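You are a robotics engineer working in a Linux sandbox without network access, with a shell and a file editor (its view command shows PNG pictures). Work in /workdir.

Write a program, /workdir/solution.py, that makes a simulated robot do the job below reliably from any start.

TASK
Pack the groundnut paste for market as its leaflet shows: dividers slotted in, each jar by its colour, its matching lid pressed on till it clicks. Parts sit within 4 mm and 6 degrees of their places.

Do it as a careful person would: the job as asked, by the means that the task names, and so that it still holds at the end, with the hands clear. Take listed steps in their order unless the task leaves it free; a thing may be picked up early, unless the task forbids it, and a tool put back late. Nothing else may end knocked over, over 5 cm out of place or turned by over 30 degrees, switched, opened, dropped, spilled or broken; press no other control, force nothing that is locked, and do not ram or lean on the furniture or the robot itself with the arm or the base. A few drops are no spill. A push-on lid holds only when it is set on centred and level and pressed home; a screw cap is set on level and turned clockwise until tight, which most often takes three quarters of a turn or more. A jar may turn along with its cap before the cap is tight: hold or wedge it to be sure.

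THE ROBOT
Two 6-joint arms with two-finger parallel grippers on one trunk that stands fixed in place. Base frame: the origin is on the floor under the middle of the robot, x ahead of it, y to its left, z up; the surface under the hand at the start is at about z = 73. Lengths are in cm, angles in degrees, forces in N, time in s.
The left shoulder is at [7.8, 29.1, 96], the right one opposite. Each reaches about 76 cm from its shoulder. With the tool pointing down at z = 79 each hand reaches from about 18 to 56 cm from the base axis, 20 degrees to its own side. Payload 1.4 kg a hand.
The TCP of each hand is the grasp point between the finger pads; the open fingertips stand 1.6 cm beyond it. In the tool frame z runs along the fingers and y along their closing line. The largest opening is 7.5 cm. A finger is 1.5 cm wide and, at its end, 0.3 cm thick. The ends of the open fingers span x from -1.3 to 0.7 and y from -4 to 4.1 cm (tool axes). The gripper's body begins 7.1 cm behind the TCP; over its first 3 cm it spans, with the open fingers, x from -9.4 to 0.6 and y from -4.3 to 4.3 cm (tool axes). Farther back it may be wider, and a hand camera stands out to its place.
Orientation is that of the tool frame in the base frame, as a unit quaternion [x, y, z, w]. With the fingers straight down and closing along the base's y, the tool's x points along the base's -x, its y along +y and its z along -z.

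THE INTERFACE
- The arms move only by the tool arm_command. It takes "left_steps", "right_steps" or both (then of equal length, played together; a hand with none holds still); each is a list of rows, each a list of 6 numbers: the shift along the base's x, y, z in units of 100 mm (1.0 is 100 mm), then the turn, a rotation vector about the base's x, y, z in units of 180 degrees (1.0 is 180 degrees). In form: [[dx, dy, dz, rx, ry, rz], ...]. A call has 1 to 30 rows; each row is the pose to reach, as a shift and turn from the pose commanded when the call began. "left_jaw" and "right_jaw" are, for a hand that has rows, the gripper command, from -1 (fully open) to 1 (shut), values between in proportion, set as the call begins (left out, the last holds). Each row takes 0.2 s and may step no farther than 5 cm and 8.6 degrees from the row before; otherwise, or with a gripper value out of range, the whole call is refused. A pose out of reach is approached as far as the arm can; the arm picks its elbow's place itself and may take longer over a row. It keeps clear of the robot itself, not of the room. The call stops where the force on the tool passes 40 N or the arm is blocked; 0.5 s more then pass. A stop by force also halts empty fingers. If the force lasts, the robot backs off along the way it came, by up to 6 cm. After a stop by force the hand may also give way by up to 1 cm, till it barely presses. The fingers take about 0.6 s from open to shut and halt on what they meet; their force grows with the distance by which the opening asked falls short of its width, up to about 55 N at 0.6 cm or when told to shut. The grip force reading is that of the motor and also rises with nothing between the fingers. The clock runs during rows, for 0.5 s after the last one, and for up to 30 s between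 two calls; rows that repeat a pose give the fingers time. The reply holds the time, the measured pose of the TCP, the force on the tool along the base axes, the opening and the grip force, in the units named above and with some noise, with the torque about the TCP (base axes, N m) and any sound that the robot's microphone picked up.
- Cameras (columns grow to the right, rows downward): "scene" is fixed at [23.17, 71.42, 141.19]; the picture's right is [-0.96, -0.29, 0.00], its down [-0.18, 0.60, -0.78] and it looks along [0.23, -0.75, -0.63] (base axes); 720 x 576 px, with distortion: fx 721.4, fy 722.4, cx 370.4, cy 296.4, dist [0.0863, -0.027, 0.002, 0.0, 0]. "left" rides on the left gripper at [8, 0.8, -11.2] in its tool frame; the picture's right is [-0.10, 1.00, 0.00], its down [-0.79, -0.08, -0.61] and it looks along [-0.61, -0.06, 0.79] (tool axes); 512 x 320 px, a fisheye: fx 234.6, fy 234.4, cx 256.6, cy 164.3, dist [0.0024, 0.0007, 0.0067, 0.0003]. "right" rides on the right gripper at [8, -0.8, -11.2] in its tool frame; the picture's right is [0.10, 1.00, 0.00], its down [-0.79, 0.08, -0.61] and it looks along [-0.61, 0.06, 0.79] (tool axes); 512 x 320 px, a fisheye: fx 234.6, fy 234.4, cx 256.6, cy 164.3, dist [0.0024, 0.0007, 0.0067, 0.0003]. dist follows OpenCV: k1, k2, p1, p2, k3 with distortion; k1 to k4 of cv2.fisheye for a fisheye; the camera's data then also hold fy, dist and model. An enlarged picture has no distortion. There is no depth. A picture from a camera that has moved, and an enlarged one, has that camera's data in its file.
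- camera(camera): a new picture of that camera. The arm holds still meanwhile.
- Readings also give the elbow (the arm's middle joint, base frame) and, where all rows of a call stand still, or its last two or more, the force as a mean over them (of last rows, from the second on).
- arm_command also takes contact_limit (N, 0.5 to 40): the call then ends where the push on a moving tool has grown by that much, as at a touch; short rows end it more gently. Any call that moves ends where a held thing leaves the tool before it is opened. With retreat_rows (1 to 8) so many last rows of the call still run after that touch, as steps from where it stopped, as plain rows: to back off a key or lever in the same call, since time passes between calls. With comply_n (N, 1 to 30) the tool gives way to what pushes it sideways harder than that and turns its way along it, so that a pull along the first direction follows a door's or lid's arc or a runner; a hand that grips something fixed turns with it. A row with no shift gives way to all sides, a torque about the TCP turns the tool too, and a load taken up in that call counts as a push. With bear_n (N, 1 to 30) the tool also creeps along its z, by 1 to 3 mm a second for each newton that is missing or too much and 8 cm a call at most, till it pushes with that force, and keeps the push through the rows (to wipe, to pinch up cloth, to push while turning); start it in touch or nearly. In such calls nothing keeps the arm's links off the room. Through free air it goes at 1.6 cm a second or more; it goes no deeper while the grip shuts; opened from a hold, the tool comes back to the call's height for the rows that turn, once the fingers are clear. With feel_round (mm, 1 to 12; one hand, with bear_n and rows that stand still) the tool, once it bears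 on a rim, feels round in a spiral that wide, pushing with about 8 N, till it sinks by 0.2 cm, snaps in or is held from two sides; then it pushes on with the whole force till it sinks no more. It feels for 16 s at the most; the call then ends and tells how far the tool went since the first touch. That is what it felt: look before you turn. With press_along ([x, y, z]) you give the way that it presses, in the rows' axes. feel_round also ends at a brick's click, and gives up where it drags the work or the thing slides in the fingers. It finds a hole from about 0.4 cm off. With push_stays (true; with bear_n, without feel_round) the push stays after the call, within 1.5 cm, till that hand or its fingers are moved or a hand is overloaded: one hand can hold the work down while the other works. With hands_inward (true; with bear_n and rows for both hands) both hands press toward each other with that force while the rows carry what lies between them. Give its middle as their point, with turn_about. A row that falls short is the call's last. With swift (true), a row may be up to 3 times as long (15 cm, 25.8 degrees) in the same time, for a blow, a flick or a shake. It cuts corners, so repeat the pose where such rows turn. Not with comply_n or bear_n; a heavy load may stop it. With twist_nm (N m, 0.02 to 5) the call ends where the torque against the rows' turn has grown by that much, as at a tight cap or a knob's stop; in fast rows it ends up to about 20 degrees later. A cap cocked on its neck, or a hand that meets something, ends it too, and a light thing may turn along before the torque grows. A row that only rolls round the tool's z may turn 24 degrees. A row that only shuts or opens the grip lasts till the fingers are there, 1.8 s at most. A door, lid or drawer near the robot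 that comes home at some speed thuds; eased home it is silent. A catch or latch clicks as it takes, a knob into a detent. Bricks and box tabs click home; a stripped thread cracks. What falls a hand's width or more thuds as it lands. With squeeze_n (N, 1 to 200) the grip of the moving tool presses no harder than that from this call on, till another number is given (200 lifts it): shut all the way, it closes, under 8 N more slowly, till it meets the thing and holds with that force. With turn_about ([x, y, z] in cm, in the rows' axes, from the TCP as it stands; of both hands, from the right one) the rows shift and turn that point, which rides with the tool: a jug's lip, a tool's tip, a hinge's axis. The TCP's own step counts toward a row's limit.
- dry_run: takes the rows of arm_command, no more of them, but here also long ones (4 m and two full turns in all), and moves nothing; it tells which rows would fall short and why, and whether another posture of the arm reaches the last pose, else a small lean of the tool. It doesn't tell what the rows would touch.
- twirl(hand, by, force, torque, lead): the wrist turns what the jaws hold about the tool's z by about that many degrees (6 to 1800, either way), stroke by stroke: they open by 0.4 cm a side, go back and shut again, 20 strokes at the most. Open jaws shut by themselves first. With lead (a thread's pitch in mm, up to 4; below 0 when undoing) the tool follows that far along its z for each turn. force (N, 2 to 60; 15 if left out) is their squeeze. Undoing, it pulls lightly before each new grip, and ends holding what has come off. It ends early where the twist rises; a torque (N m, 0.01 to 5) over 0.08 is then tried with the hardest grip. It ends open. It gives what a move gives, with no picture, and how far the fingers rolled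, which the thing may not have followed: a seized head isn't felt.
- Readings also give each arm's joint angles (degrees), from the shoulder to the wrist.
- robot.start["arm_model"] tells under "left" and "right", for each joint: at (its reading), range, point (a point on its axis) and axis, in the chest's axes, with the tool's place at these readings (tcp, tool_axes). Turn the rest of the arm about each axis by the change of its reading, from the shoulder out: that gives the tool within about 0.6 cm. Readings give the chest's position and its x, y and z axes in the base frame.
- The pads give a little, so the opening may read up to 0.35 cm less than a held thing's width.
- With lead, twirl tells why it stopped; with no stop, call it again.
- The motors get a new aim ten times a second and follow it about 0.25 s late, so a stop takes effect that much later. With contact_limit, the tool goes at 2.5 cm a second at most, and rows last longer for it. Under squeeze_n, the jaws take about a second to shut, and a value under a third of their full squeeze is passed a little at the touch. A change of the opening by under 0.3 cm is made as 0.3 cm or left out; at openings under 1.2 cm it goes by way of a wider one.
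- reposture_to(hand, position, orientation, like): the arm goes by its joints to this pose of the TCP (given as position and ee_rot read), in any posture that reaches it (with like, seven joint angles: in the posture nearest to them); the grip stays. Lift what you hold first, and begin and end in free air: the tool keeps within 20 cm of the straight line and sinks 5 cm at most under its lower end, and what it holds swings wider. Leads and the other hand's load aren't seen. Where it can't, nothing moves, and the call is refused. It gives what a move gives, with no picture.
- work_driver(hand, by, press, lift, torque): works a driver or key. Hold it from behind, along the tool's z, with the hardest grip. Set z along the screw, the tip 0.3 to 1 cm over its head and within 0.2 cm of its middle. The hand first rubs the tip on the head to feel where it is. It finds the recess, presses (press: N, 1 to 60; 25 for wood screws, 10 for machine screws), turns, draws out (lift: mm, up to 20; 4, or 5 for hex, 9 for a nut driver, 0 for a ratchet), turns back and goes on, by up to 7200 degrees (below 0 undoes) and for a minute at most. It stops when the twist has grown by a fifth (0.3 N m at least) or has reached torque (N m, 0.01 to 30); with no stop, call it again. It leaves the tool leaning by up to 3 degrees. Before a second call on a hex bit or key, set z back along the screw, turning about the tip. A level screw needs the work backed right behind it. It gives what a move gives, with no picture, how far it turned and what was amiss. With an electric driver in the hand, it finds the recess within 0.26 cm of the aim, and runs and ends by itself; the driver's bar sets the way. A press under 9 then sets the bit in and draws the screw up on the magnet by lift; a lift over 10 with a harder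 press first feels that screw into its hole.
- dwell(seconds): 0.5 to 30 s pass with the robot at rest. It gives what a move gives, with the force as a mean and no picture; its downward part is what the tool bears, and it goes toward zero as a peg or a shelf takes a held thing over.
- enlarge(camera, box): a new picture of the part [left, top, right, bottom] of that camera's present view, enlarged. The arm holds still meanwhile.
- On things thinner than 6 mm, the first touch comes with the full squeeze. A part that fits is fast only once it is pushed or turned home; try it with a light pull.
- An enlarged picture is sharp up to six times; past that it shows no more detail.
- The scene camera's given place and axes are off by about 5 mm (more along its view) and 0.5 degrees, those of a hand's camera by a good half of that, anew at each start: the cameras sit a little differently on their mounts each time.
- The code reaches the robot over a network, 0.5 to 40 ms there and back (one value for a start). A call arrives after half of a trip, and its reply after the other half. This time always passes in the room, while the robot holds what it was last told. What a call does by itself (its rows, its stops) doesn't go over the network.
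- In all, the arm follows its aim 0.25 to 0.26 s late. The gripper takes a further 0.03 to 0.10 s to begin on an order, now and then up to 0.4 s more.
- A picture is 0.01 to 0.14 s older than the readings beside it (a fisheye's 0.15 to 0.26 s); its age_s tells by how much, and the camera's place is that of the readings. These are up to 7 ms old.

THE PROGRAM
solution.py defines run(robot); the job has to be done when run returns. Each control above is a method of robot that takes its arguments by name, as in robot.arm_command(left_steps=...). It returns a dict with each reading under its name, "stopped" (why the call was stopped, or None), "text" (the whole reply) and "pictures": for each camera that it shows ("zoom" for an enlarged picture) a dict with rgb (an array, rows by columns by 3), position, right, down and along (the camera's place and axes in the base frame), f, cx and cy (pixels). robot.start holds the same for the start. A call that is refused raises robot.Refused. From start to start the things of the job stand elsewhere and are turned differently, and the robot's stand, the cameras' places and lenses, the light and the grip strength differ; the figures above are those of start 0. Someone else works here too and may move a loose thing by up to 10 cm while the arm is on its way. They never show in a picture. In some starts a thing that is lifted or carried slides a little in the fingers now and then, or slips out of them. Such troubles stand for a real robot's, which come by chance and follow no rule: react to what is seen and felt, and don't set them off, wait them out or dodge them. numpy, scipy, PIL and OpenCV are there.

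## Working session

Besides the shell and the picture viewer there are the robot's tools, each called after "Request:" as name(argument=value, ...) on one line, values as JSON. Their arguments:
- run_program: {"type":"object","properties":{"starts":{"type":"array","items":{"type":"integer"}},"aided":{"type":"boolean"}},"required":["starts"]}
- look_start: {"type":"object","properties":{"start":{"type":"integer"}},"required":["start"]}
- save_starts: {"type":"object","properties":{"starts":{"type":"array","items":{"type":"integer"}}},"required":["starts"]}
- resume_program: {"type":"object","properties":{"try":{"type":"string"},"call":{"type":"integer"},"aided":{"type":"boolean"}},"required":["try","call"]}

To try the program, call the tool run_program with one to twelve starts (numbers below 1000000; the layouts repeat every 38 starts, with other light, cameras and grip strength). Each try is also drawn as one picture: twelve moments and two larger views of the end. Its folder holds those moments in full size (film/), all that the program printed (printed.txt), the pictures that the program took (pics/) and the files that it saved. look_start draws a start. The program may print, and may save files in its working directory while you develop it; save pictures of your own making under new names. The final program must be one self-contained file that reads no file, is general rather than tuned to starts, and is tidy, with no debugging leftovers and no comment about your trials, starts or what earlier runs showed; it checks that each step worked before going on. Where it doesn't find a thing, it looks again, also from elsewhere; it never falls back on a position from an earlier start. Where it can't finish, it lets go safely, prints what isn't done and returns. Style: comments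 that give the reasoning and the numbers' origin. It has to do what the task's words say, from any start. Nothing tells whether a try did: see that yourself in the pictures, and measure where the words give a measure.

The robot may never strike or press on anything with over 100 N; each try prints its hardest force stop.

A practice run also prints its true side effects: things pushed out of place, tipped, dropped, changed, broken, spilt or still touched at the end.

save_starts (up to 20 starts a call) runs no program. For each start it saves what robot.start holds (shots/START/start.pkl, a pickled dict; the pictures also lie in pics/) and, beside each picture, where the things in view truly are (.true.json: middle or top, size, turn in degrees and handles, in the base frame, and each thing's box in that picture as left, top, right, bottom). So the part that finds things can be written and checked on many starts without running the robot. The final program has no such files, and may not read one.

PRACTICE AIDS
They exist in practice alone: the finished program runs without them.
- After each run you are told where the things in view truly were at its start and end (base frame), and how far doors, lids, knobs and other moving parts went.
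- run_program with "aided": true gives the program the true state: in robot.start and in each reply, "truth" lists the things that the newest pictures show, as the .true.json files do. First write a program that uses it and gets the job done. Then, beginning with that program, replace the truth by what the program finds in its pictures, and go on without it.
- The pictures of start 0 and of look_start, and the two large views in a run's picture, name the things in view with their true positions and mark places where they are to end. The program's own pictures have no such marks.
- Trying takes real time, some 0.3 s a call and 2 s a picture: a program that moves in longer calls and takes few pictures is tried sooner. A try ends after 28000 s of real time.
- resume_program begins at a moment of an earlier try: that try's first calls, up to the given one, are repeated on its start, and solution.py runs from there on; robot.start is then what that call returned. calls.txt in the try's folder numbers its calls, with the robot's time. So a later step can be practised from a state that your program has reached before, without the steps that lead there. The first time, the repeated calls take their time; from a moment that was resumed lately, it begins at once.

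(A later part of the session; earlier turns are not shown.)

```bash
cd /workdir/dev; cat src/85_fetch.py src/40_arm.py
```

```text
# ---------------------------------------------------------------------------
# Bringing near what stands too far
# ---------------------------------------------------------------------------

# The costs of holds that lean by about 37, 48 and 53 degrees. Beyond the first, the camera looks too flat
# to find a slot; beyond the second, to judge a grasp well; at the third it all but touches the table.
HARD_SLOT, HARD_TAKE, FLAT_TAKE = 2.2, 6.0, 8.0
NO_HOLD = 20.0
# Nothing may end over 5 cm from where it stood.
MOST_SHIFT = 4.2
# Where the crate's walls are whole, between the slots.
WALLS = ([flat(x, s * (CRATE_Y - WIDTH["wall"] / 2), 0) for x in (-CELL_X, 0, CELL_X) for s in (-1, 1)]
         + [flat(s * (CRATE_X - WIDTH["wall"] / 2), y, 0, 90) for y in (-CELL_Y, CELL_Y) for s in (-1, 1)])


def effort(bench, thing, T, opening, keys=None):
    return min((hold.cost for hold in best_holds(bench, thing, T, opening, keys).values()), default=NO_HOLD)


def slot_effort(bench, T):
    """The cost of the hardest divider still to go in, were the crate at T."""
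    costs, held = [], {arm.held: arm.hold for arm in bench.arms}
    for kind, _, seats in STEPS[:2]:
        for divider, seat in zip(bench.loose(kind), bench.open_seats(kind, seats)):
            # The crate must not bar the way to the rack either, even if the map is 1 cm off.
            with bench.imagine(bench.crate, shifted(T, unit((divider.T - T)[:3, 3]))):
                keys = [held[divider].key] if divider in held else list(best_holds(bench, divider, divider.T, TAKE[kind]))
            with bench.imagine(bench.crate, T):
                costs.append(effort(bench, divider, T @ seat, LEAVE[kind], keys))
    return max(costs)


def later_effort(bench, thing, T):
    """The cost of taking a jar or lid at T once the other jars are all in the crate."""
    with bench.only([other for other in bench.things if other.kind != "jar"] + [Thing("load", bench.crate.T)]):
        return effort(bench, thing, T, FULL_OPENING)


def way_is_free(bench, thing, goal):
    """Whether the crate or a lid can slide there. Jars and lids need 1 cm to spare, for the fingers."""
    foot = [JAR_R * toward(a) for a in range(0, 360, 30)] if thing.kind in ROUND else list(itertools.product(
        np.linspace(-CRATE_X, CRATE_X, 15), np.linspace(-CRATE_Y, CRATE_Y, 11), [0]))
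    swept = np.vstack([apply(between(thing.T, goal, t), foot) + UP for t in np.linspace(0.3, 1, 8)])
    return all(distance(swept, [other]).min() > (1 if other.kind in ROUND else 0.3)
               for other in bench.things if other not in bench.family(thing))


def wall_hold(bench, goal):
    """The best hold of one of the crate's walls that also works at the goal: (wall, hold)."""
    ways, keys = [(np.inf, None, None)], [(arm, tilt, 0.0) for arm in bench.arms if not arm.held for tilt in TILTS]
    for place in WALLS:
        wall = Thing("wall", bench.crate.T @ place, carrier=bench.crate)
        takes = best_holds(bench, wall, wall.T, TAKE["wall"], keys)
        with bench.imagine(bench.crate, goal):
            leaves = best_holds(bench, wall, goal @ place, LEAVE["wall"], list(takes))
        cost, first, second = cheapest(takes, leaves)
        if first and abs(wrap(first.heading - second.heading)) < 45:
            ways.append((cost, wall, first))
    return min(ways, key=lambda way: way[0])[1:]


def crate_goals(bench):
    """Where the crate can slide to, turned by up to 24 degrees from how it stood at first: (cost, goal)."""
    for length, angle, yaw in itertools.product((1.5, 3, MOST_SHIFT), range(90, 271, 20), range(-24, 25, 8)):
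        goal = shifted(bench.crate.home, length * toward(angle)) @ flat(0, 0, 0, yaw)
        if way_is_free(bench, bench.crate, goal):
            yield length / 20 + abs(yaw) / 60, goal


def slide(bench, handle, hold, goal):
    """Slides the crate by a wall, or the rack by a divider."""
    arm, carrier = hold.arm, handle.carrier
    note("PLAN", "shift " + carrier.kind, (goal - carrier.T)[:2, 3], np.array([wrap(yaw_of(goal) - yaw_of(carrier.T))]), hold.arm.name, hold.tilt)
    motion = goal @ inv(upright(carrier.T))
    grip(bench, handle, hold)
    try:
        handle.carrier = carrier
        arm.ease(motion @ arm.aim, pace=0.3, fade=8, free=False)
    finally:
        bench.move(carrier, motion @ carrier.T)
        let_go(arm, LEAVE[handle.kind])


def shift_crate(bench, goals):
    """Slides the crate to the first of these goals that a hand can bring it to. Tells whether there was one."""
    for goal in goals:
        wall, hold = wall_hold(bench, goal)
        if hold:
            with bench.only(bench.things + [wall]):
                slide(bench, wall, hold, goal)
            bench.put_crate(goal)
            bench.loosen_crate(1.0, 4.0)
            bench.sight_crate(overhead(bench, hold.arm, bench.crate), hold.arm)
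            note("DONE", gap(upright(bench.crate.T), goal))
            return True
    return False


def push_near_rack(bench):
    """Slides the rack outward if a divider stands too close to the robot. Tells whether it did."""
    rack, = bench.all("rack")
    dividers, goal = bench.family(rack)[1:], shifted(rack.home, MOST_SHIFT * toward(0))
    # The map may be 1.5 cm off.
    with bench.imagine(rack, shifted(rack.T, -1.5 * toward(0))):
        barred = any(effort(bench, divider, divider.T, TAKE[divider.kind]) == NO_HOLD for divider in dividers)
    if barred and rack.T[0, 3] < min(goal[0, 3] - 1.5, SLAB_X + 15):
        for divider in dividers:
            holds = best_holds(bench, divider, divider.T, TAKE[divider.kind])
            if holds:
                slide(bench, divider, easiest(holds), shifted(upright(rack.T), (goal - rack.T)[:3, 3] * [1, 0, 0]))
                bench.sight([easiest(holds).arm.look()], rack, 0.6)
                note("DONE", rack.T[:2, 3])
                return True
    return False


def fetch_far_crate(bench):
    """A hand can lean along a divider only, which adds little reach across it. Tells whether the crate was moved."""
    now = slot_effort(bench, upright(bench.crate.T))
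    if now < HARD_SLOT:
        return False
    ranked = sorted(((cost + slot_effort(bench, goal), goal) for cost, goal in crate_goals(bench)), key=lambda entry: entry[0])
    note("hardest", now, [round(cost, 1) for cost, _ in ranked[:3]])
    return shift_crate(bench, [goal for cost, goal in ranked if cost < now - 0.5])


def touch(bench, thing, shift):
    """The best way to lay shut fingertips on a jar or lid all along its way: (cost, arm, tool pose, fingertip).

    Rolled on its side the hand can lie much flatter, as its camera is then clear
    of the table; and a finger's flat end draws a thing along, where its corner slips.
    """
    points, radii = hand_points(0)
    others, best = [other for other in bench.things if other is not thing], (np.inf, None, None, None)
    # A jar is pressed on the side that trails, which keeps it from toppling. A lid is
    # low enough to be pressed short of its middle, but from 1 cm on it would tip.
    top, shorts = upright(thing.T)[:3, 3] + thing.height * UP, (0, 0.5, 1.0)
    if thing.kind == "jar":
        top, shorts = top - 1.2 * unit(shift), (0,)
    for arm, tilt, roll, swing, short in itertools.product(
            bench.arms, (34, 40, 46, 51, 56, 60, 64, 68, 72), (-87, 87), (0, -15, 15, -30, 30), shorts):
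        outward = bearing(top - shoulder(arm.side))
        R = attitude(outward + swing, tilt) @ turn(2, roll)
        tip = fingertip(R)
        tool = pose(top - short * toward(outward) - R @ tip, R)
        slack = min(arm.slack(tool), arm.slack(shifted(tool, shift)))
        cost = tilt / 20 + abs(swing) / 60 + short + max(0, 10 - slack) / 6
        if slack > 0 and cost < best[0]:
            way = [apply(tool, points) + t * shift for t in np.linspace(0, 1, 6)]
            free = min(room(placed, radii, others) for placed in way)
            cost += 2 * max(0, 1.2 - free) + max(trespass(bench, placed, radii, top[1]) for placed in way)
            if free > 0.4 and cost < best[0]:
                best = cost, arm, tool, tip
    return best


def plan_drag(bench, thing):
    """How to drag a jar or lid to where it can be taken: (shift, arm, tool pose, fingertip), or None."""
    ranked, best = [], (np.inf, None)
    for length, angle in itertools.product((4, 7, 10, 13), range(80, 281, 20)):
        goal = shifted(thing.T, length * toward(angle))
        if way_is_free(bench, thing, goal):
            cost = min(later_effort(bench, thing, goal), effort(bench, thing, goal, FULL_OPENING) + RELAY_COST)
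            ranked.append((cost + length / 10, length * toward(angle)))
    for cost, shift in sorted(ranked, key=lambda entry: entry[0]):
        if cost > min(FLAT_TAKE, best[0] - 2):
            break
        strain, *way = touch(bench, thing, shift)
        best = min(best, (cost + strain, (shift, *way)), key=lambda entry: entry[0])
    return best[1]


def drag(bench, thing, shift, arm, tool, tip):
    """Shut fingertips reach 5 cm farther than a grasp, and draw along what they press on."""
    note("PLAN", "drag", thing.T[:2, 3], shift[:2], arm.name, round(180 - tilt_of(tool)))
    call_up(bench, arm)
    travel(arm, raised(tool, 7), opening=FULL_OPENING)
    mapped = thing.T
    bench.sight([arm.look()], thing, 1.0)
    tool, start = shifted(tool, (thing.T - mapped)[:3, 3] * [1, 1, 0] - 0.3 * UP), thing.T
    arm.jaws(0, rows=7, squeeze_n=20)
    arm.ease(raised(tool, 1.5), fade=12)
    arm.ease(tool, pace=0.15, fade=4, free=False)
    # Without dither, which would let the fingers walk over it.
    arm.bear([(tool, force) for force in np.linspace(0, 5, 6)]
             + [(shifted(tool, t * shift), 5) for t in np.linspace(0, 1, round(norm(shift) / 0.4))], tip, swing=0)
    arm.ease(raised(arm.tool, 7), fade=4, free=False)
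    arm.jaws(FULL_OPENING)
    thing.T = shifted(start, shift)
    bench.sight([arm.look()], thing, 1.0)
    note("DONE", thing.T[:2, 3])


def put_aside(bench, arm):
    _, _, hold, spot = relay(bench, arm.held, {arm.hold.key: arm.hold})
    if not hold:
        raise Trouble(f"there is no room to put the {arm.held} down")
    set_down(bench, hold, spot)


def size_up(bench, jar):
    """From close above, makes sure that a jar lies, and finds the end that its mouth is at."""
    arm, T = nearest_arm(bench, jar), jar.T
    views, guesses = [overhead(bench, arm, jar, swing, 0) for swing in (-35, 35)], []
    for kind, yaw in (("jar", 0), ("fallen", 0), ("fallen", 180)):
        start = T @ flat(0, 0, 0, yaw)
        fit, _ = best_fit(views, [(start, SHAPES[kind](jar.colour))], bench.bodies(jar), T[:3, 3] + JAR_R * UP,
                          [spread([0, 2, 8 * size], [size, size, 0.4]) for size in (0.8, 1.6)], 0.7)
        note(f"size {kind} {yaw}", fit)
        guesses.append((fit.score, kind, fit.motion @ start))
    score, kind, T = max(guesses, key=lambda guess: guess[0])
    if score < 0.3:
        raise Lost(jar)
    jar.become(kind, T)


def stand_up(bench, jar):
    """A jar on its side is taken across its body, and the wrist turns it upright.

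    The hand clears the table at leans from -45 to 53 degrees, so it may have to leave the
    jar leaning by up to 25 degrees. That rocks it upright, as it only topples from 42 on.
    """
    size_up(bench, jar)
    if jar.kind == "jar":
        return
    # The open fingers have 1 cm to spare on each side, which helps beside a wall.
    keys = itertools.product(bench.arms, (-44, -36, -28, -20, -12, 20, 28, 36, 44, 52), (0, -0.7, 0.7, -1.4, 1.4, -1.9, 1.9))
    takes = best_holds(bench, jar, jar.T, FULL_OPENING, list(keys))
    standing = Thing("jar", jar.T, jar.colour)
    for hold in sorted(takes.values(), key=lambda hold: hold.cost):
        turned = hold.tilt - np.sign(hold.tilt) * 90
        key = hold.arm, np.clip(turned, -45, 53), 0.0
        with bench.only([thing for thing in bench.things if thing is not jar]):
            ways = [(leave, spot) for spot in itertools.islice(free_spots(bench, jar), 14)
                    for leave in best_holds(bench, standing, spot, FULL_OPENING, [key]).values()]
        if ways:
            break
    else:
        bench.failures.clear()
        raise Trouble(f"the {jar} can't be taken where it lies")
    leave, spot = min(ways, key=lambda way: way[0].cost)
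    note("PLAN", "stand up", jar.T[:3, 3], np.r_[hold.heading, hold.along, leave.heading, leave.tilt], hold.arm.name, hold.tilt, spot[:2, 3])
    grip(bench, jar, hold)
    arm = hold.arm
    jar.become("jar", jar.T @ LYING)
    arm.grip, arm.hold = arm.grip @ LYING, leave
    arm.ease(raised(arm.tool, 3), fade=8)
    lean = leave.tilt - turned
    set_down(bench, leave, raised(spot, JAR_R * sin(abs(lean))) @ pose(R=rotation(lean * toward(leave.heading - 90))))


def carry_aside(bench, thing, hold):
    note("PLAN", "fetch", thing.T[:2, 3], np.r_[hold.cost], hold.arm.name, hold.tilt)
    take(bench, thing, hold)
    put_aside(bench, hold.arm)


def way_to_fetch(bench, thing, later):
    """A move that makes a thing easier to take than the cost `later`, as a function and its arguments; or None."""
    takes = best_holds(bench, thing, thing.T, FULL_OPENING)
    now = easiest(takes).cost if takes else NO_HOLD
    plan = now > FLAT_TAKE and plan_drag(bench, thing)
    if plan:
        return drag, plan
    hold = now < later - 1 and relay(bench, thing, takes)[1]
    return (carry_aside, (hold,)) if hold else None


def ways_made(bench, thing):
    """Places for the crate that would let a hand by to a thing behind it, the farthest from that thing first."""
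    def space(goal):
        return distance(thing.T[None, :3, 3] - 4 * toward(0) + UP, [Thing("crate", goal)])[0]

    for _, goal in sorted(crate_goals(bench), key=lambda entry: entry[0] - space(entry[1]))[:12]:
        with bench.imagine(bench.crate, goal):
            works = way_to_fetch(bench, thing, NO_HOLD) or later_effort(bench, thing, thing.T) < NO_HOLD
        if works:
            yield goal


def fetch_far_thing(bench):
    """Brings near a jar or lid that is too far, or that the full crate would bar. Tells whether it moved anything."""
    barred = []
    for thing in [thing for thing in bench.things if thing.kind in ROUND and not thing.carrier]:
        later = later_effort(bench, thing, thing.T)
        way = later > HARD_TAKE and way_to_fetch(bench, thing, later)
        if way:
            way[0](bench, thing, *way[1])
            return True
        if later == NO_HOLD and distance(thing.T[None, :3, 3] + UP, [bench.crate])[0] < 14:
            barred.append(thing)
    return any(shift_crate(bench, ways_made(bench, thing)) for thing in barred)


# ---------------------------------------------------------------------------
# An arm. Its joints are: swing, shoulder, elbow, wrist pitch, wrist side, roll.
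# The lengths and ranges are those of robot.start["arm_model"].
# ---------------------------------------------------------------------------

UPPER_ARM, FOREARM, WRIST, STRAIGHT = 26.4, 25.22, 7.4, 13.76
TOOL_FROM_WRIST = np.array([4.4, 0.0, 16.63])
DOWN = np.diag([-1.0, 1.0, -1.0])
# The ranges less some room for the dither; the elbow stays well short of straight.
LOWEST = np.array([-120.0, -60.0, 29.0, -85.0, -80.0, -115.0])
HIGHEST = np.array([120.0, 110.0, 165.0, 85.0, 80.0, 115.0])
# Friction holds each joint until its command is about this far off. The signs
# make the joints' swings cancel at the tool, so that dithered rows stay short.
DEAD_BAND = np.array([0.55, 2.2, -1.6, -1.3, -1.1, 0.8])
# The joints are springs; these rates (N m per degree) make the read force match the one asked for.
STIFFNESS = np.radians([80.0, 80.0, 80.0, 10.0, 10.0, 10.0])
FULL_OPENING = 7.5
# The part of a hand's picture that shows the fingers, what they hold and what lies round it.
AT_THE_FINGERS = [106, 0, 406, 260]


def shoulder(side):
    return np.array([6.0, 30.0 * side, 96.0])


def forward(side, q):
    a, b, c = np.cumsum(q[1:4])
    out = 2.0 + UPPER_ARM * sin(a) + FOREARM * sin(b - STRAIGHT) + WRIST * sin(c)
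    up = UPPER_ARM * cos(a) + FOREARM * cos(b - STRAIGHT) + WRIST * cos(c)
    R = turn(2, q[0]) @ turn(1, c - 180) @ turn(0, q[4]) @ turn(2, q[5]) @ DOWN
    return pose(shoulder(side) + out * toward(q[0]) + up * UP + R @ TOOL_FROM_WRIST, R)


def inverse(side, T, elbow=STRAIGHT):
    """The joints for a tool pose. Where the elbow would have to be straighter than given, the tool falls short."""
    wrist = T[:3, 3] - T[:3, :3] @ TOOL_FROM_WRIST - shoulder(side)
    swing = bearing(wrist)
    M = turn(2, -swing) @ T[:3, :3] @ DOWN
    pitch = 180 + bearing((M[2, 2], M[0, 2]))
    out, up = norm(wrist[:2]) - 2.0 - WRIST * sin(pitch), wrist[2] - WRIST * cos(pitch)
    bend = np.degrees(np.arccos(np.clip(
        (out ** 2 + up ** 2 - UPPER_ARM ** 2 - FOREARM ** 2) / (2 * UPPER_ARM * FOREARM), -1, cos(elbow - STRAIGHT))))
    a = bearing((up, out)) - bearing((UPPER_ARM + FOREARM * cos(bend), FOREARM * sin(bend)))
    b = bend + STRAIGHT
    return np.array([swing, a, b, pitch - a - b, -np.degrees(np.arcsin(M[1, 2])), bearing((M[1, 1], M[1, 0]))])


def limbs(side, T):
    """Points along an arm whose tool is at T: from the shoulder by elbow and wrist to the tool, and back to the camera."""
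    swing, lift = inverse(side, T)[:2]
    chain = [shoulder(side), shoulder(side) + UPPER_ARM * (sin(lift) * toward(swing) + cos(lift) * UP),
             *apply(T, [-TOOL_FROM_WRIST, (0, 0, 0), (8, 0, -11.2)])]
    return np.vstack([np.linspace(a, b, 6) for a, b in zip(chain, chain[1:])])


def attitude(heading, tilt):
    """Tool axes with a level closing line, the fingers leaning from straight down toward the heading."""
    return turn(2, heading) @ turn(1, -tilt) @ DOWN


class Trouble(Exception):
    """A step did not go as planned; the text says what was seen or felt."""


class Stopped(Trouble):
    """The robot has ended a move early."""


class Lost(Trouble):
    def __init__(self, thing, text=None):
        super().__init__(text or f"the {thing} is not where it was")
        self.thing = thing


class Arm:
    """Takes and gives true poses: `offsets` holds how far the joints lie from their readings."""

    def __init__(self, robot, name):
        self.robot, self.name, self.side = robot, name, 1 if name == "left" else -1
        self.offsets = np.zeros(6)
        self.snaps = 0
        self.take(robot.start)
        # Where the joints would come to rest without friction; all rows count from here.
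        self.rest, self.unsure = self.joints, 20.0
        self.given_mount = self.mount = inv(self.tool) @ View(robot.start["pictures"][name]).T
        # What it holds, that thing's pose in the tool's frame, and the hold that was planned for it.
        self.held, self.grip, self.hold = None, None, None
        self.views = []     # the latest pictures of a held divider, in the tool's frame

    def take(self, reply):
        R = Rotation.from_quat(reply[self.name + "_ee_rot"]).as_matrix()
        self.joints = inverse(self.side, pose(reply[self.name + "_position"], R))
        self.opening = reply[self.name + "_opening"]
        self.snaps += any("heard" in line and ("snap" in line or "click" in line) for line in reply["text"].splitlines())
        self.reply = reply

    @property
    def tool(self):
        return forward(self.side, self.joints + self.offsets)

    @property
    def aim(self):
        return forward(self.side, self.rest + self.offsets)

    def solve(self, T):
        """The joint readings that come nearest to a pose."""
        return np.clip(inverse(self.side, T, LOWEST[2] + self.offsets[2]) - self.offsets, LOWEST, HIGHEST)

    def slack(self, T):
        """Degrees left to the nearest joint limit; below zero out of reach."""
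        q = inverse(self.side, T) - self.offsets
        return min((q - LOWEST).min(), (HIGHEST - q).min())

    def look(self, wide=False):
        """A picture of the hand's camera, whole or enlarged, with the best known pose of that camera."""
        # The picture is older than its readings, so the elbow must have stopped ringing.
        for _ in range(4):
            before = self.tool
            self.play([self.rest])
            if gap(before, self.tool)[0] < 0.05:
                break
        if wide:
            view = View(self.robot.camera(camera=self.name)["pictures"][self.name])
        else:
            view = View(self.robot.enlarge(camera=self.name, box=AT_THE_FINGERS)["pictures"]["zoom"])
        self.joints = view.joints = inverse(self.side, view.T @ inv(self.given_mount))
        self.place(view)
        return view

    def place(self, view):
        """Brings a view and the held thing in line with what is now known of the arm's errors."""
        tool = forward(self.side, view.joints + self.offsets)
        view.T, view.hand = tool @ self.mount, hand_mask(tool, self.opening)
        if self.held:
            self.held.T = self.tool @ self.grip

    def find_mount(self, views):
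        """The camera sits up to 1 cm off its given mount; its pictures of the open fingers tell how."""
        for view in views:
            view.T, view.hand = self.given_mount, [(np.eye(4), PALM_MASK)]
        fingers = [(pose((0, s * self.opening / 2, 0)), FINGERS[s]) for s in (-1, 1)]
        columns = np.kron(np.eye(2), self.given_mount[:3, :3]) @ spread(0.3, [0.3, 0.3, 0.5])
        fit, _ = best_fit(views, fingers, [], self.given_mount[:3, 3], [columns, 1.5 * columns, 2 * columns], 0.52)
        note("fingers", fit)
        if fit.score < 0.35:
            raise Trouble(f"the {self.name} camera does not show its fingers")
        self.mount = inv(fit.motion) @ self.given_mount

    def play(self, path, opening=None, **options):
        """Runs rows through these joint readings, in as many calls as it takes."""
        if opening is not None:
            options[self.name + "_jaw"] = float(1 - 2 * opening / FULL_OPENING)
        # A row may step 5 cm and 8.6 degrees at most; longer steps are split.
        chain, path = [self.rest] + list(path), []
        for a, b in zip(chain, chain[1:]):
            shift, angle = gap(forward(self.side, a), forward(self.side, b))
            path += list(np.linspace(a, b, int(max(shift / 4.5, angle / 7.8)) + 2)[1:])
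        for first in range(0, len(path), 30):
            part, base = path[first:first + 30], forward(self.side, self.rest)
            options[self.name + "_steps"] = [
                [*((T[:3, 3] - base[:3, 3]) / 10).tolist(), *(rotvec(T[:3, :3] @ base[:3, :3].T) / 180).tolist()]
                for T in (forward(self.side, q) for q in part)]
            try:
                self.take(self.robot.arm_command(**options))
            except self.robot.Refused as refusal:
                raise Trouble(f"a move was refused: {refusal}") from refusal
            if self.reply[self.name + "_joint angles"][3] < STRAIGHT + 3:
                self.unlock()
                raise Trouble(f"the {self.name} elbow locked straight")
            # A row that would meet the robot's own body ends the call too, which does no harm near its goal.
            if self.reply["stopped"] or "out of reach" in self.reply["text"]:
                self.rest, self.unsure = self.joints, 20.0
                if self.reply["stopped"] or gap(self.tool, forward(self.side, path[-1] + self.offsets))[0] > 1:
                    raise Stopped(f"the {self.name} arm was stopped: {self.reply['stopped'] or 'out of reach'}")
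                return
            self.rest = part[-1]

    def unlock(self):
        """Rows can't bend an elbow back that has passed through straight; a move by the joints can."""
        T = forward(self.side, inverse(self.side, raised(forward(self.side, self.joints), 6), LOWEST[2] + 10))
        like = list(self.reply[self.name + "_joint angles"])
        like[3] = LOWEST[2] + 10
        with contextlib.suppress(self.robot.Refused):
            self.take(self.robot.reposture_to(
                hand=self.name, position=T[:3, 3].tolist(), orientation=Rotation.from_matrix(T[:3, :3]).as_quat().tolist(),
                like=like))
        self.rest, self.unsure = self.joints, 20.0

    def rows(self, poses, pace):
        """Joint readings along a chain of poses, `pace` cm or 2.5 times as many degrees apart."""
        chain = [self.aim] + list(poses)
        spans = [max(d, a / 2.5) for d, a in map(gap, chain, chain[1:])]
        marks = np.r_[0, np.cumsum(spans) + 1e-6 * np.arange(1, len(chain))]
        path = []
        for mark in np.linspace(0, marks[-1], int(np.ceil(marks[-1] / pace)) + 1)[1:]:
            i = min(np.searchsorted(marks, mark), len(spans))
            T = between(chain[i - 1], chain[i], (mark - marks[i - 1]) / (marks[i] - marks[i - 1]))
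            path.append(self.solve(T))
        return path

    def glide(self, poses, pace=2.5, **options):
        """A plain move, which friction leaves up to 1 cm off."""
        path = self.rows(poses, pace)
        self.play(path + path[-1:], **options)
        self.unsure += 0.7

    def ease(self, goal, pace=0.4, fade=18, free=True, **options):
        """A move that ends within about 1.5 mm sideways and 3 mm in height.

        The commands swing across each joint's dead band, which cancels the friction
        while the joints themselves swing far less, and the swing fades out at the end.
        In free air the arm's resting place then also shows how much it sags.
        """
        shift, angle = gap(self.aim, goal)
        path = self.rows([goal], max(pace, shift / 26, angle / 65))
        moving, fading = [(q, 1.0) for q in path], [(path[-1], size) for size in np.linspace(1.0, 0.3, fade)]
        for part in [moving + fading] if len(path) + fade < 30 else [moving, fading]:
            self.play([q + DEAD_BAND * size * (-1) ** (i // 2) for i, (q, size) in enumerate(part)] + path[-1:], **options)
        if free:
            # A running mean, as the scatter of one move is as large as the sag.
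            gain = self.unsure / (self.unsure + 1)
            self.rest, self.unsure = self.rest + gain * (self.joints - self.rest), gain + 0.05

    def bear(self, steps, point, swing=1.0):
        """Dithered rows through (tool pose, downward force in N) at a point of the tool's frame.

        Merely aiming lower would make the soft arm slide outward on what it meets.
        Here each joint's spring is wound by just its share of a vertical force.
        """
        path = []
        for T, force in steps:
            q = self.solve(T)
            z = [apply(forward(self.side, q + self.offsets + 0.01 * e), point)[2] / 100 for e in np.eye(7, 6)]
            path.append(q + np.subtract(z[6], z[:6]) / np.radians(0.01) * force / STIFFNESS)
        self.play([q + DEAD_BAND * swing * (-1) ** (i // 2) for i, q in enumerate(path)] + path[-1:])

    def jaws(self, opening, rows=3, **options):
        self.play([self.rest] * rows, opening, **options)
```

```bash
cd /workdir/dev; cat src/80_skills.py
```

```text
# ---------------------------------------------------------------------------
# Taking and setting down
# ---------------------------------------------------------------------------

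# Dividers get the full squeeze in any case; 35 N holds a jar and does not dent a lid.
SQUEEZE, FULL_SQUEEZE = 35, 200
TOP = RIM - FLOOR       # the crate's rim over its floor
NOTCH = 1.6             # a short divider whose notch misses the long one's stands this high
NECK = JAR_H - LID_SEAT  # a lid that misses the jar's neck lies this high


class Jammed(Trouble):
    """The held thing must not be lifted, as the crate would come along."""


def holds(arm, kind):
    """Whether the fingers are shut on such a thing; the pads give by up to 0.35 cm."""
    return abs(arm.opening - WIDTH[kind] + 0.1) < 0.35


def grip(bench, thing, hold):
    """Brings the fingers round a standing thing, looking again at each stage, and shuts them."""
    arm, over = hold.arm, thing.height - TIP[thing.kind]

    def look(target, shift):
        if blind(arm, arm.tool, thing.T):
            return None
        view = arm.look()
        # What stands in the crate has been measured from above, which a flat view could only spoil.
        if thing.carrier is bench.crate:
            bench.sight_crate(view, arm)
        else:
            bench.sight([view], target, shift)
        return view

    call_up(bench, arm)
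    above = raised(hold.tool(thing.T), over + 4)
    # Where the slab would hide it from the hand, it is measured from before the slab's edge.
    if blind(arm, hold.tool(thing.T), thing.T):
        above = shifted(above, (max(0, SLAB_X + 2 - (above @ arm.mount)[0, 3]), 0, max(0, CRUISE - lowest(arm, above))))
    travel(arm, above, opening=TAKE[thing.kind])
    view = look(thing.carrier or thing, 1.0)
    # The map is a centimetre or two off, too much to thread the fingers between things.
    for other in bench.things:
        if view and other is not thing and other.kind in ROUND and not other.carrier and gap(other.T, thing.T)[0] < 14:
            with contextlib.suppress(Lost):
                bench.sight([view], other, 0.8)
    hold = best_holds(bench, thing, thing.T, TAKE[thing.kind], [hold.key]).get(hold.key)
    if not hold:
        raise Trouble(f"the {thing} needs another hold")
    above = raised(hold.tool(thing.T), over + 4)
    shift, angle = gap(arm.aim, above)
    if shift > 3 or angle > 15:
        travel(arm, above)
    arm.ease(raised(hold.tool(thing.T), over + 0.9), pace=0.8, fade=12)
    look(thing, 0.3)
    for _ in range(3):
        arm.ease(hold.tool(thing.T), free=False)
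        # The fingers now hide much of it; should it really be gone, they will close on nothing.
        with contextlib.suppress(Lost):
            look(thing, 0.2)
        miss = hold.tool(thing.T)[:3, 3] - arm.tool[:3, 3]
        note("take miss", miss)
        if norm(miss[:2]) < 0.35 and abs(miss[2]) < 0.35:
            break
        arm.unsure += 0.5
        arm.ease(raised(hold.tool(thing.T), 1.2), fade=12)
    else:
        arm.ease(hold.tool(thing.T), free=False)
    arm.jaws(0, rows=7, squeeze_n=FULL_SQUEEZE if thing.kind in LENGTH else SQUEEZE)
    note("grip", arm.opening)
    if not holds(arm, thing.kind):
        bench.failures.append(hold.tool(thing.T))
        raise Lost(thing, f"the fingers closed to {arm.opening} cm on the {thing}")
    # The pads centre the thing between them and set it square to themselves.
    found = inv(arm.tool) @ thing.T
    up = unit(found[:3, 2] * [1, 0, 1])
    across = np.array([0.0, 1.0 if found[1, 1] > 0 else -1.0, 0.0])
    arm.held, arm.grip, arm.hold = thing, pose(found[:3, 3] * [1, 0, 1], np.c_[np.cross(across, up), across, up]), hold
    thing.carrier, arm.views = None, []
    arm.unsure += 1


def take(bench, thing, hold):
    arm, slotted = hold.arm, thing.carrier is bench.crate and thing.kind not in ROUND
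    grip(bench, thing, hold)
    if slotted:
        draw_out(Setting(bench, arm.hold, inv(bench.crate.T) @ raised(upright(thing.T), FLOOR)))
    else:
        arm.ease(raised(arm.tool, 2.2), fade=8)
    bench.sight_held(arm.look(), arm)


def let_go(arm, opening):
    """Opens the fingers and draws them up clear of the thing."""
    thing = arm.held
    arm.jaws(opening)
    arm.held = None
    arm.ease(raised(arm.tool, thing.height - TIP[thing.kind] + 1.2), pace=0.6, fade=4, free=False)


def tool_for(hold, T):
    """The tool's pose that puts the held thing at T, however it has come to sit in the fingers."""
    held = hold.arm.grip
    turned = T[:3, :3].T @ hold.tool(T)[:3, :3] @ held[:3, :3]
    if hold.kind in ROUND:
        return T @ pose(R=righting(turned[:, 2]) @ turned) @ inv(held)
    return T @ flat(0, 0, 0, 0 if turned[0, 0] > 0 else 180) @ inv(held)


def misfit(thing, T):
    """Where the two ends of a thing's foot lie from their places, in the frame of its place T."""
    ends = np.outer([-0.5, 0.5], [LENGTH.get(thing.kind, 0), 0, 0])
    found = apply(inv(T) @ thing.T, ends)
    return found[np.argsort(found[:, 0])] - ends


def set_down(bench, hold, spot):
    """Stands the held thing on the table."""
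    arm, thing = hold.arm, hold.arm.held
    travel(arm, tool_for(hold, raised(spot, 2.5)))
    bench.sight_held(arm.look(), arm)
    arm.ease(tool_for(hold, raised(spot, 1.0)), fade=12)
    # The table's height is known to about 4 mm, and the soft arm only leans on it.
    arm.ease(tool_for(hold, raised(spot, -0.5)), pace=0.15, fade=6, free=False)
    thing.T, thing.seat = upright(arm.tool @ arm.grip), None
    let_go(arm, TAKE[thing.kind])


def look_from_side(bench, arm):
    """Has the other hand look how a divider that hangs over the crate has turned in the fingers."""
    helper, = (other for other in bench.arms if other is not arm)
    middle, working, ways = arm.held.T[:3, 3], limbs(arm.side, arm.tool), []
    for spot in itertools.product(range(22, 53, 5), helper.side * np.arange(16, 37, 4), [ALOFT]):
        heading, far = bearing(middle - spot), norm((middle - spot)[:2])
        # At this lean the crate shows under the fingers. Each arm is about 8 cm thick.
        goal = pose(spot, attitude(heading, 22))
        if helper.slack(goal) > 5 and norm(limbs(helper.side, goal)[:, None] - working, axis=-1).min() > 16:
            ways.append((abs(sin(heading - yaw_of(arm.held.T))) - abs(far - 20) / 40, goal))
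    if not ways:
        return
    # The two arms' errors differ, so the crate links their pictures.
    in_crate = inv(bench.crate.T) @ arm.tool
    with contextlib.suppress(Trouble):
        travel(helper, max(ways, key=lambda way: way[0])[1], opening=FULL_OPENING)
        view = helper.look(wide=True)
        bench.sight_crate(view, helper, hand_mask(arm.tool, arm.opening))
        tool = bench.crate.T @ in_crate
        fit_grip(arm, [view.carried(tool, hand_mask(tool, arm.opening))], [SNUG, (0.3, 4), (0.8, 10)])
        # That link is good to 3 mm only, and across its line of sight the own camera knows better.
        fit_grip(arm, arm.views[-1:], [(0.08, 0.4), (0.25, 0.4)])
        arm.views = []
    park(helper)


def level(bench, hold):
    """Turns a divider back in the fingers, by standing it on a wall of the crate with a loosened grip."""
    arm, thing, inward = hold.arm, hold.arm.held, WIDTH["wall"] / 2
    walls = [flat(0, s * (CRATE_Y - inward), RIM) if thing.kind == "long" else flat(s * (CRATE_X - inward), 0, RIM, 90)
             for s in (-1, 1)]
    tool = max((hold.tool(bench.crate.T @ wall) for wall in walls), key=arm.slack)
    touch = TABLE + RIM - lowest(arm, tool)
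    travel(arm, raised(tool, touch + 3))
    arm.ease(raised(tool, touch + 1), fade=12)
    # 8 N still hold its weight, but let it turn under a push of 4 N.
    arm.jaws(0, squeeze_n=8)
    arm.bear([(raised(tool, (touch + 1) * max(0, 1 - i / 14)), 4 * min(1, i / 18)) for i in range(26)], np.array(PINCH))
    arm.jaws(0, rows=7, squeeze_n=FULL_SQUEEZE)
    turning = rotvec(righting((arm.tool @ arm.grip)[:3, 2])) @ arm.tool[:3, :3] * [0, 1, 0]
    arm.grip, arm.views = twist(np.r_[turning, 0, 0, 0], np.array(PINCH)) @ arm.grip, []
    arm.ease(raised(tool, 2), fade=4, free=False)
    note("LEVEL", turning, arm.opening)


class Setting:
    """Steers the held thing to its seat in the crate, or onto the jar under that seat."""

    def __init__(self, bench, hold, seat, jar=None):
        self.bench, self.hold, self.seat, self.jar = bench, hold, seat, jar
        self.arm, self.thing = hold.arm, hold.arm.held
        self.planned = bench.crate.T
        # Whether a divider may have turned in the fingers, which spoils its fit; 0.68 is the usual score.
        self.doubt, self.clearest = False, 0.68

    @property
    def place(self):
        if self.jar:
            return pose(apply(self.jar.T, LID_SEAT * UP), self.bench.crate.T[:3, :3])
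        return self.bench.crate.T @ self.seat

    @property
    def misfit(self):
        return misfit(self.thing, self.place)

    @property
    def height(self):
        return self.misfit[:, 2].mean()

    def depths(self):
        """Aims for one try after another; the camera judges least well along its line of sight."""
        ahead = toward(self.hold.heading - yaw_of(self.place))[:2]
        return [depth * ahead for depth in (0, -0.2, 0.2, 0, -0.35, 0.35)]

    def tool(self, height, aside=(0, 0)):
        return tool_for(self.hold, self.place @ pose((*aside, height)))

    def look(self, pushed=False):
        arm = self.arm
        if pushed:
            self.bench.loosen_crate(0.15, 0.5)
        view = arm.look()
        if not holds(arm, self.thing.kind):
            raise Lost(self.thing)
        self.bench.sight_crate(view, arm)
        shift, angle = gap(self.planned, self.bench.crate.T)
        if not pushed and (shift > 3 or angle > 10):
            raise Trouble(f"the crate has moved by {shift:.0f} cm and {angle:.0f} degrees")
        # In the crate, other edges pass for the held thing's; only a lid stays in plain sight.
        if pushed and self.thing.kind != "lid":
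            arm.views = []
        else:
            score = self.bench.sight_held(view, arm)
            self.doubt |= self.thing.kind in LENGTH and score < 0.72 * self.clearest
            if self.height < TOP + 1.5:
                self.clearest = max(self.clearest, score)
        # From lower down the lid hides the jar's mouth.
        if self.jar and self.height > NECK + 2:
            with contextlib.suppress(Lost):
                self.bench.sight([view], self.jar, 0.08, lean=0, lift=0)
        note("   misfit", self.misfit.ravel(), round(tilt_of(inv(self.place) @ self.thing.T), 1))

    def arrive(self, height):
        """The first careful move shows how the arm sags here, so it must end 2 cm clear of everything."""
        for last in (False, False, True):
            travel(self.arm, self.tool(max(height + 1.5, CRUISE - self.place[2, 3])))
            self.look()
            if last or not self.doubt:
                break
            look_from_side(self.bench, self.arm)
            # The wrist can make up for a few degrees; more would cost reach, and room for the fingers.
            self.doubt, self.clearest = gap(self.tool(0), self.hold.tool(self.place))[1] > 5, 0
            if self.doubt:
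                level(self.bench, self.hold)
        self.doubt = False
        self.arm.unsure += 1
        self.lower(height, pace=0.8, fade=14)

    def hover(self, height, aside=(0, 0), within=0.3):
        for _ in range(4):
            if self.doubt:
                self.arrive(height + 1.6)
            self.lower(height, aside, fade=14)
            if not self.doubt and abs(self.misfit[:, :2] - aside).max() < within:
                return

    def lower(self, height, aside=(0, 0), free=True, **options):
        self.arm.ease(self.tool(height, aside), free=free, **options)
        self.look(pushed=not free)

    def bear(self, steps, swing=1.0):
        """Rows through (height, sideways shift, downward force)."""
        self.arm.bear([(self.tool(height, aside), force) for height, aside, force in steps], self.arm.grip[:3, 3], swing)

    def enter(self, mouth, aside):
        """Comes down on an opening at this height; aiming 1 cm too low makes a push of about 2.5 N."""
        self.hover(mouth + 0.9, aside)
        self.bear([(height, aside, 0) for height in np.r_[np.linspace(mouth + 0.7, mouth - 1, 20), [mouth - 1] * 4]])
        self.look(pushed=True)
        return self.height < mouth - 0.5

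    def stir(self, mouth, radius):
        """Feels round for an opening that has been missed."""
        heights = np.linspace(max(self.height, mouth), mouth - 1.2, 8).tolist() + [mouth - 1.2] * 20
        self.bear([(height, radius * sin(180 * i / 27) * toward(40 * i)[:2], 0) for i, height in enumerate(heights)])
        self.look(pushed=True)
        return self.height < mouth - 0.5

    def finish(self):
        """Lets go, and notes how the thing stands; its step ends with a closer check."""
        thing, crate = self.thing, self.bench.crate
        thing.carrier, thing.seat = crate, self.seat
        let_go(self.arm, LEAVE[thing.kind])
        view = self.arm.look()
        self.bench.sight_crate(view, self.arm)
        if thing.kind in ROUND:
            with contextlib.suppress(Lost):
                self.bench.sight([view], thing, 0.2, lean=0.5)
        else:
            thing.T = crate.T @ self.seat
        note("DONE", thing, misfit(thing, crate.T @ self.seat).ravel(), self.arm.reply["clock"])


def draw_out(setting):
    """Lifts a divider off or out of its slots. A jammed one would lift the crate, so it has to follow freely."""
    arm, first, low = setting.arm, setting.height, setting.arm.tool
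    for height in np.arange(first, TOP - 1, 1.2) + 1.2:
        arm.ease(setting.tool(height), pace=0.2, fade=4, free=False)
        # Friction makes a far-stretched arm lag too, so only a picture can tell.
        try:
            setting.look(pushed=True)
            follows = setting.height - first > (arm.tool - low)[2, 3] - 0.7
        except Lost as lost:
            if lost.thing is setting.thing:
                raise
            follows = False
        if not follows:
            arm.ease(low, pace=0.2, fade=4, free=False)
            raise Jammed(f"the {setting.thing} is jammed")
    arm.ease(setting.tool(TOP + 1.4), pace=0.2, fade=4, free=False)


def push_down(setting, aside):
    """Lowers a divider that has entered its slots, and tells whether it got to the floor.

    It is aimed just 1.7 cm lower at a time, as a hard push on one end would turn it in
    the fingers. Halfway down, a short one's notch has to meet the long one's.
    """
    aim = TOP - 1
    while setting.height > 1:
        before, goal = setting.height, max(setting.height - 1.7, -0.1)
        setting.bear([(height, aside, 0) for height in np.r_[np.linspace(aim, goal, 12), [goal] * 6]])
        setting.look(pushed=True)
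        aim = goal
        if setting.height > max(1, before - 0.7):
            at_notch = setting.thing.kind == "short" and abs(setting.height - NOTCH) < 0.5
            if not (at_notch and any(setting.stir(NOTCH, radius) for radius in (0.3, 0.5))):
                return False
    if setting.height > 0.25:
        setting.bear([(-0.1, aside, force) for force in np.interp(range(18), (0, 9, 13, 17), (0, 3, 3, 0.3))])
    return True


def slot_in(setting):
    """A divider has 1 mm of play, about as much as the arm's scatter, so it may take some tries.

    Sliding it about on the rim would only drag the light crate along: after a miss it is
    lifted, and aimed a little away from where it landed and from the end that stood higher.
    """
    setting.arrive(TOP + 2.5)
    aside = np.zeros(2)
    for tries in range(1, 21):
        if not setting.enter(TOP, aside):
            ends = setting.misfit
            aside = 0.6 * aside - 0.25 * ends[:, :2].mean(0) + (np.clip(0.25 * (ends[0, 2] - ends[1, 2]), -0.07, 0.07), 0)
        elif push_down(setting, aside):
            return setting.finish()
        draw_out(setting)
        # Each miss may turn it by a degree or more, which its own camera hardly shows.
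        setting.doubt |= tries % 3 == 2
    raise Trouble(f"the {setting.thing} does not enter its slots")


def stand_in(setting):
    """A jar has 3 mm of play each way in its cell."""
    setting.arrive(7.0)
    if not any(setting.enter(TOP, aside) for aside in setting.depths()):
        raise Trouble(f"the {setting.thing} does not enter its cell")
    # Where it has got in, it is free to go on straight down.
    aside = np.clip(setting.misfit[0, :2] / 2, -0.15, 0.15)
    for force in (0, 2):
        setting.bear([(height, aside, force) for height in np.r_[np.linspace(setting.height, -0.3, 20), [-0.3] * 4]])
        setting.look(pushed=True)
        if setting.height < 0.35:
            break
    if setting.height > 0.8:
        raise Trouble(f"the {setting.thing} sticks {setting.height:.1f} cm over its place")
    setting.finish()


def centre(setting):
    """Lifts the held jar a little and stands it down again, until it stands in the middle of its cell."""
    aside = np.zeros(2)
    setting.look(pushed=True)
    for attempt in range(4):
        if norm(setting.misfit[0, :2]) < 0.15:
            break
        if attempt:
            aside = np.clip(aside - 0.5 * setting.misfit[0, :2], -0.25, 0.25)
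        setting.arm.ease(setting.tool(0.9, aside), fade=8, free=False)
        setting.lower(-0.2, aside, fade=12, free=False)
    setting.finish()


def press_home(bench, hold, lid):
    """Presses ever harder until the lid snaps, with shut fingertips on its middle; between the pads it would slide and cock."""
    arm, snaps, R = hold.arm, hold.arm.snaps, hold.tool(lid.T)[:3, :3]
    tip = fingertip(R)
    tool = pose(apply(lid.T, LID_H * UP) - R @ tip, R)
    arm.jaws(0, rows=5, squeeze_n=20)
    for force in (20, 27, 33, 39):
        arm.ease(raised(tool, 0.8), fade=12)
        # Each press rises and falls within one call, or it would count as blocked.
        with contextlib.suppress(Stopped):
            arm.bear([(raised(tool, height), 0) for height in (0.5, 0.2, 0)]
                     + [(tool, force * share) for share in np.interp(range(25), (0, 10, 14, 23), (0, 1, 1, 0))], tip, swing=0.6)
        note("press", force, arm.reply[arm.name + "_wrist_force"], (arm.tool - tool)[:3, 3])
        if arm.snaps > snaps:
            break
    arm.ease(raised(tool, 3), fade=4, free=False)
    arm.jaws(FULL_OPENING)


def cap(setting):
    """Sets the lid on and presses it home; from then on jar and lid are one thing."""
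    bench, arm, jar, lid, snaps = setting.bench, setting.arm, setting.jar, setting.thing, setting.arm.snaps
    try:
        for aside in setting.depths():
            setting.arrive(NECK + 3.0)
            if setting.enter(NECK, aside) or setting.stir(NECK, 0.6):
                break
            arm.ease(setting.tool(NECK + 1.5), fade=4, free=False)
        else:
            raise Trouble(f"the {lid} does not go on its jar")
        lid.carrier = bench.crate
        let_go(arm, LEAVE["lid"])
        if arm.snaps == snaps:
            view = arm.look()
            bench.sight_crate(view, arm)
            # Where a lid hardly shows against its jar's label, it is taken to lie where it was let go.
            with contextlib.suppress(Lost):
                bench.sight([view], lid, 0.2, lean=1.5)
            note("lid", misfit(lid, setting.place)[0], tilt_of(lid.T))
            press_home(bench, setting.hold, lid)
    finally:
        if arm.snaps > snaps:
            capped = Thing("capped", jar.T, jar.colour, bench.crate)
            capped.seat = jar.seat
            bench.things = [thing for thing in bench.things if thing not in (jar, lid)] + [capped]
    if arm.snaps == snaps:
        raise Lost(lid, f"the {lid} does not snap")
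    bench.loosen_crate(0.3, 1.0)
    bench.sight_crate(arm.look(), arm)
    note("DONE", lid, arm.reply["clock"])
```

```bash
cd /workdir/dev; cat dv.sh; ./dv.sh 047_start26 1 90 | cut -c1-200
```

```text
#!/bin/bash
# compact log of a run: dv.sh RUN [from] [n]
sed -n "${2:-1},\$p" /workdir/runs/$1/log.txt | grep -v "crate[012] score" | awk '/\] held/{sub(/.*score /,""); printf "h%s ",$1; next} {print}' | sed 's/  */ /g; s/EST \[[^]]*\]//' | cut -c1-170 | head -${3:-80}
 [1] spot crate score 0.80 n 705 z 0.9 [ 0.24 -0.12 2.12 0.06 -0.87 -0.25]
 [2] spot crate score 0.81 n 700 z 3.1 [ 0.26 -0.09 -1.9 0.14 -4.5 -0.24]
 [3] fingers score 0.63 n 218 z 1.5 [-0.02 -0.37 0.08 -0.03 -0.18 0.2 ]
calibrated right [-0.06 0.28 -0.34 1.03 -1.05 0.22] [ 61.19 6.75 -88.53] mount [ 0.18 0.12 -0.16]
 [7] fingers score 0.57 n 198 z 1.7 [-0.01 -0.28 0.13 0.1 -0.39 0.09]
calibrated left [-1.69 -0.64 0.06 -3.61 0.36 -2.04] [ 62.63 4.89 -90.76] mount [ 0.4 0.1 -0.03]
 places leaflet 1.0l1(82,5)
 places rack 5.5r7(43,6)
 places red jar 4.9j6(39,34) 3.9j6(59,22) 1.9j3(72,27)
 places yellow jar 8.9j9(58,28) 6.2j8(40,24) 0.5j4(76,11)
 places red lid 9.0l9(50,-10) 8.0l9(57,-23) 2.6l3(75,-4) 0.4l1(69,29)
 places yellow lid 8.9l9(45,-25) 8.7l9(63,-11) 5.8l6(70,-20) 0.9l1(56,30)
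map crate(63,5) leaflet(82,5) rack(43,6) long divider(48,5) short divider(43,6) short divider(39,6) red jar(39,34) red jar(59,22) red jar(72,27) yellow jar(58,28) yellow 
 hardest 20.0 [np.float64(3.6), np.float64(4.0), np.float64(4.0)]
PLAN shift crate [-1.93 2.3 ] [16.] left 26 call 55
 [12] red jar score 0.58 n 150 z 1.7 [ 0.03 0.02 0. 2.84 -1.25 0.12]
 [13] yellow jar score 0.63 n 88 z 0.8 [-0.01 0.02 0. 0.55 -0.01 0.12]
 take miss [ 0.32 -0.03 0.33]
 grip 1.09
 DONE (np.float64(0.5589151480403444), np.float64(2.191420571204436))
 hardest 3.8771196865476885 [np.float64(5.1), 20.1]
PLAN long divider [47.6 5.27] [0. 0.] left 32 -7.0 -95 5.4 call 74
 [17] rack score 0.81 n 513 z 2.2 [ 0.33 0.33 -2.66 1.49 -0.66 -0.1 ]
PRINT Trouble: the long divider needs another hold.
TROUBLE the long divider needs another hold [('<genexpr>', 2492), ('advance', 2457), ('take', 1714), ('grip', 1678)] call 78
 hardest 20.0 [np.float64(5.1), 20.1]
PLAN shift crate [ 0.97 -2.6 ] [-21.81] left 26 call 82
 [19] red jar score 0.61 n 119 z 0.6 [ 0.01 -0.08 0. -0.3 0.27 -0.08]
 [20] yellow jar score 0.66 n 156 z 0.4 [ 0.11 -0.03 0. -0.18 -0.16 -0.03]
 take miss [0.21 0.14 0.05]
 grip 1.09
 DONE (np.float64(0.6671224399328838), np.float64(0.928591841162653))
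 hardest 6.38138524390493 [np.float64(4.3), np.float64(5.1), np.float64(5.1)]
PLAN shift crate [-3.5 1.4] [-0.93] left 26 call 101
 [25] red jar score 0.57 n 149 z 0.5 [0.13 0.09 0. 0.03 0.09 0.08]
 [26] yellow jar score 0.60 n 66 z 0.3 [ 0.03 -0.05 0. 0.07 0.08 0.07]
 take miss [ 0.05 -0.03 -0.1 ]
 grip 1.09
 DONE (np.float64(0.15371561278580292), np.float64(0.8287560343244365))
 hardest 20.0 [np.float64(4.3), np.float64(5.1), np.float64(5.1)]
PLAN shift crate [-0.14 0.07] [-0.83] left 19 call 119
 [31] red jar score 0.59 n 148 z 0.2 [ 0.08 0.01 0. -0.03 0.09 -0.03]
 [32] yellow jar score 0.67 n 128 z 0.5 [ 0.12 0.13 0. -0.12 0.07 0.06]
 take miss [ 0.08 -0.12 -0.13]
 grip 1.09
 DONE (np.float64(0.18566250798243708), np.float64(0.5923705576039163))
 hardest 20.0 [np.float64(4.3), np.float64(5.1), np.float64(5.1)]
PLAN shift crate [-0.11 0.15] [-0.59] left 19 call 136
 [37] red jar score 0.59 n 148 z 0.1 [ 0. 0.02 0. -0.04 -0.03 0.01]
 [38] yellow jar score 0.67 n 124 z 0.2 [ 0.04 0.04 0. -0.05 -0.03 0. ]
 take miss [ 0.07 -0.11 -0.19]
 grip 1.09
 DONE (np.float64(0.1046394412050162), np.float64(0.6754151398526889))
 hardest 20.0 [np.float64(4.3), np.float64(5.1), np.float64(5.1)]
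PLAN shift crate [-0.1 -0.04] [-0.68] left 19 call 154
 [43] red jar score 0.58 n 157 z 0.1 [ 0.01 -0.02 0. -0.03 0.03 -0.02]
 [44] yellow jar score 0.66 n 129 z 0.1 [ 0.01 0.01 0. -0.04 0.02 -0.03]
 take miss [ 0.1 -0. -0.02]
 grip 1.09
 DONE (np.float64(0.14243385818396426), np.float64(0.32440211821744724))
 hardest 20.0 [np.float64(4.3), np.float64(5.1), np.float64(5.1)]
PLAN shift crate [-0.14 0.02] [-0.32] left 19 call 172
 [49] red jar score 0.59 n 147 z 0.1 [-0.01 0.01 0. -0.01 0.03 0.01]
 [50] yellow jar score 0.68 n 130 z 0.1 [-0.02 -0.01 0. -0.01 0.03 0.01]
 take miss [ 0.16 -0.23 -0.01]
 grip 1.09
 DONE (np.float64(0.2465971223072097), np.float64(0.35402614504409025))
 hardest 4.187886783968538 [np.float64(4.3), np.float64(5.1), np.float64(5.1)]
PRINT Trouble: a long divider is out of reach.
TROUBLE a long divider is out of reach [('pack', 2492), ('<genexpr>', 2492), ('advance', 2456), ('choose', 2375)] call 190
 hardest 4.187886783968539 [np.float64(4.3), np.float64(5.1), np.float64(5.1)]
PRINT Trouble: a long divider is out of reach.
TROUBLE a long divider is out of reach [('pack', 2492), ('<genexpr>', 2492), ('advance', 2456), ('choose', 2375)] call 192
 hardest 4.18788678396854 [np.float64(4.3), np.float64(5.1), np.float64(5.1)]
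PRINT Trouble: a long divider is out of reach.
TROUBLE a long divider is out of reach [('pack', 2492), ('<genexpr>', 2492), ('advance', 2456), ('choose', 2375)] call 194
 hardest 4.1878867839685405 [np.float64(4.3), np.float64(5.1), np.float64(5.1)]
PRINT Trouble: a long divider is out of reach.
TROUBLE a long divider is out of reach [('pack', 2492), ('<genexpr>', 2492), ('advance', 2456), ('choose', 2375)] call 196
 hardest 4.187886783968541 [np.float64(4.3), np.float64(5.1), np.float64(5.1)]
PRINT Trouble: a long divider is out of reach.
TROUBLE a long divider is out of reach [('pack', 2492), ('<genexpr>', 2492), ('advance', 2456), ('choose', 2375)] call 198
 hardest 4.1878867839685405 [np.float64(4.3), np.float64(5.1), np.float64(5.1)]
PRINT Trouble: a long divider is out of reach.
TROUBLE a long divider is out of reach [('pack', 2492), ('<genexpr>', 2492), ('advance', 2456), ('choose', 2375)] call 200
 hardest 4.1878867839685405 [np.float64(4.3), np.float64(5.1), np.float64(5.1)]
PRINT Trouble: a long divider is out of reach.
TROUBLE a long divider is out of reach [('pack', 2492), ('<genexpr>', 2492), ('advance', 2456), ('choose', 2375)] call 202
PRINT Gave up on the step of the long dividers. Not done: long dividers, short dividers, red jars, yellow jars, red lids, yellow lids
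JUDGE 0 
```

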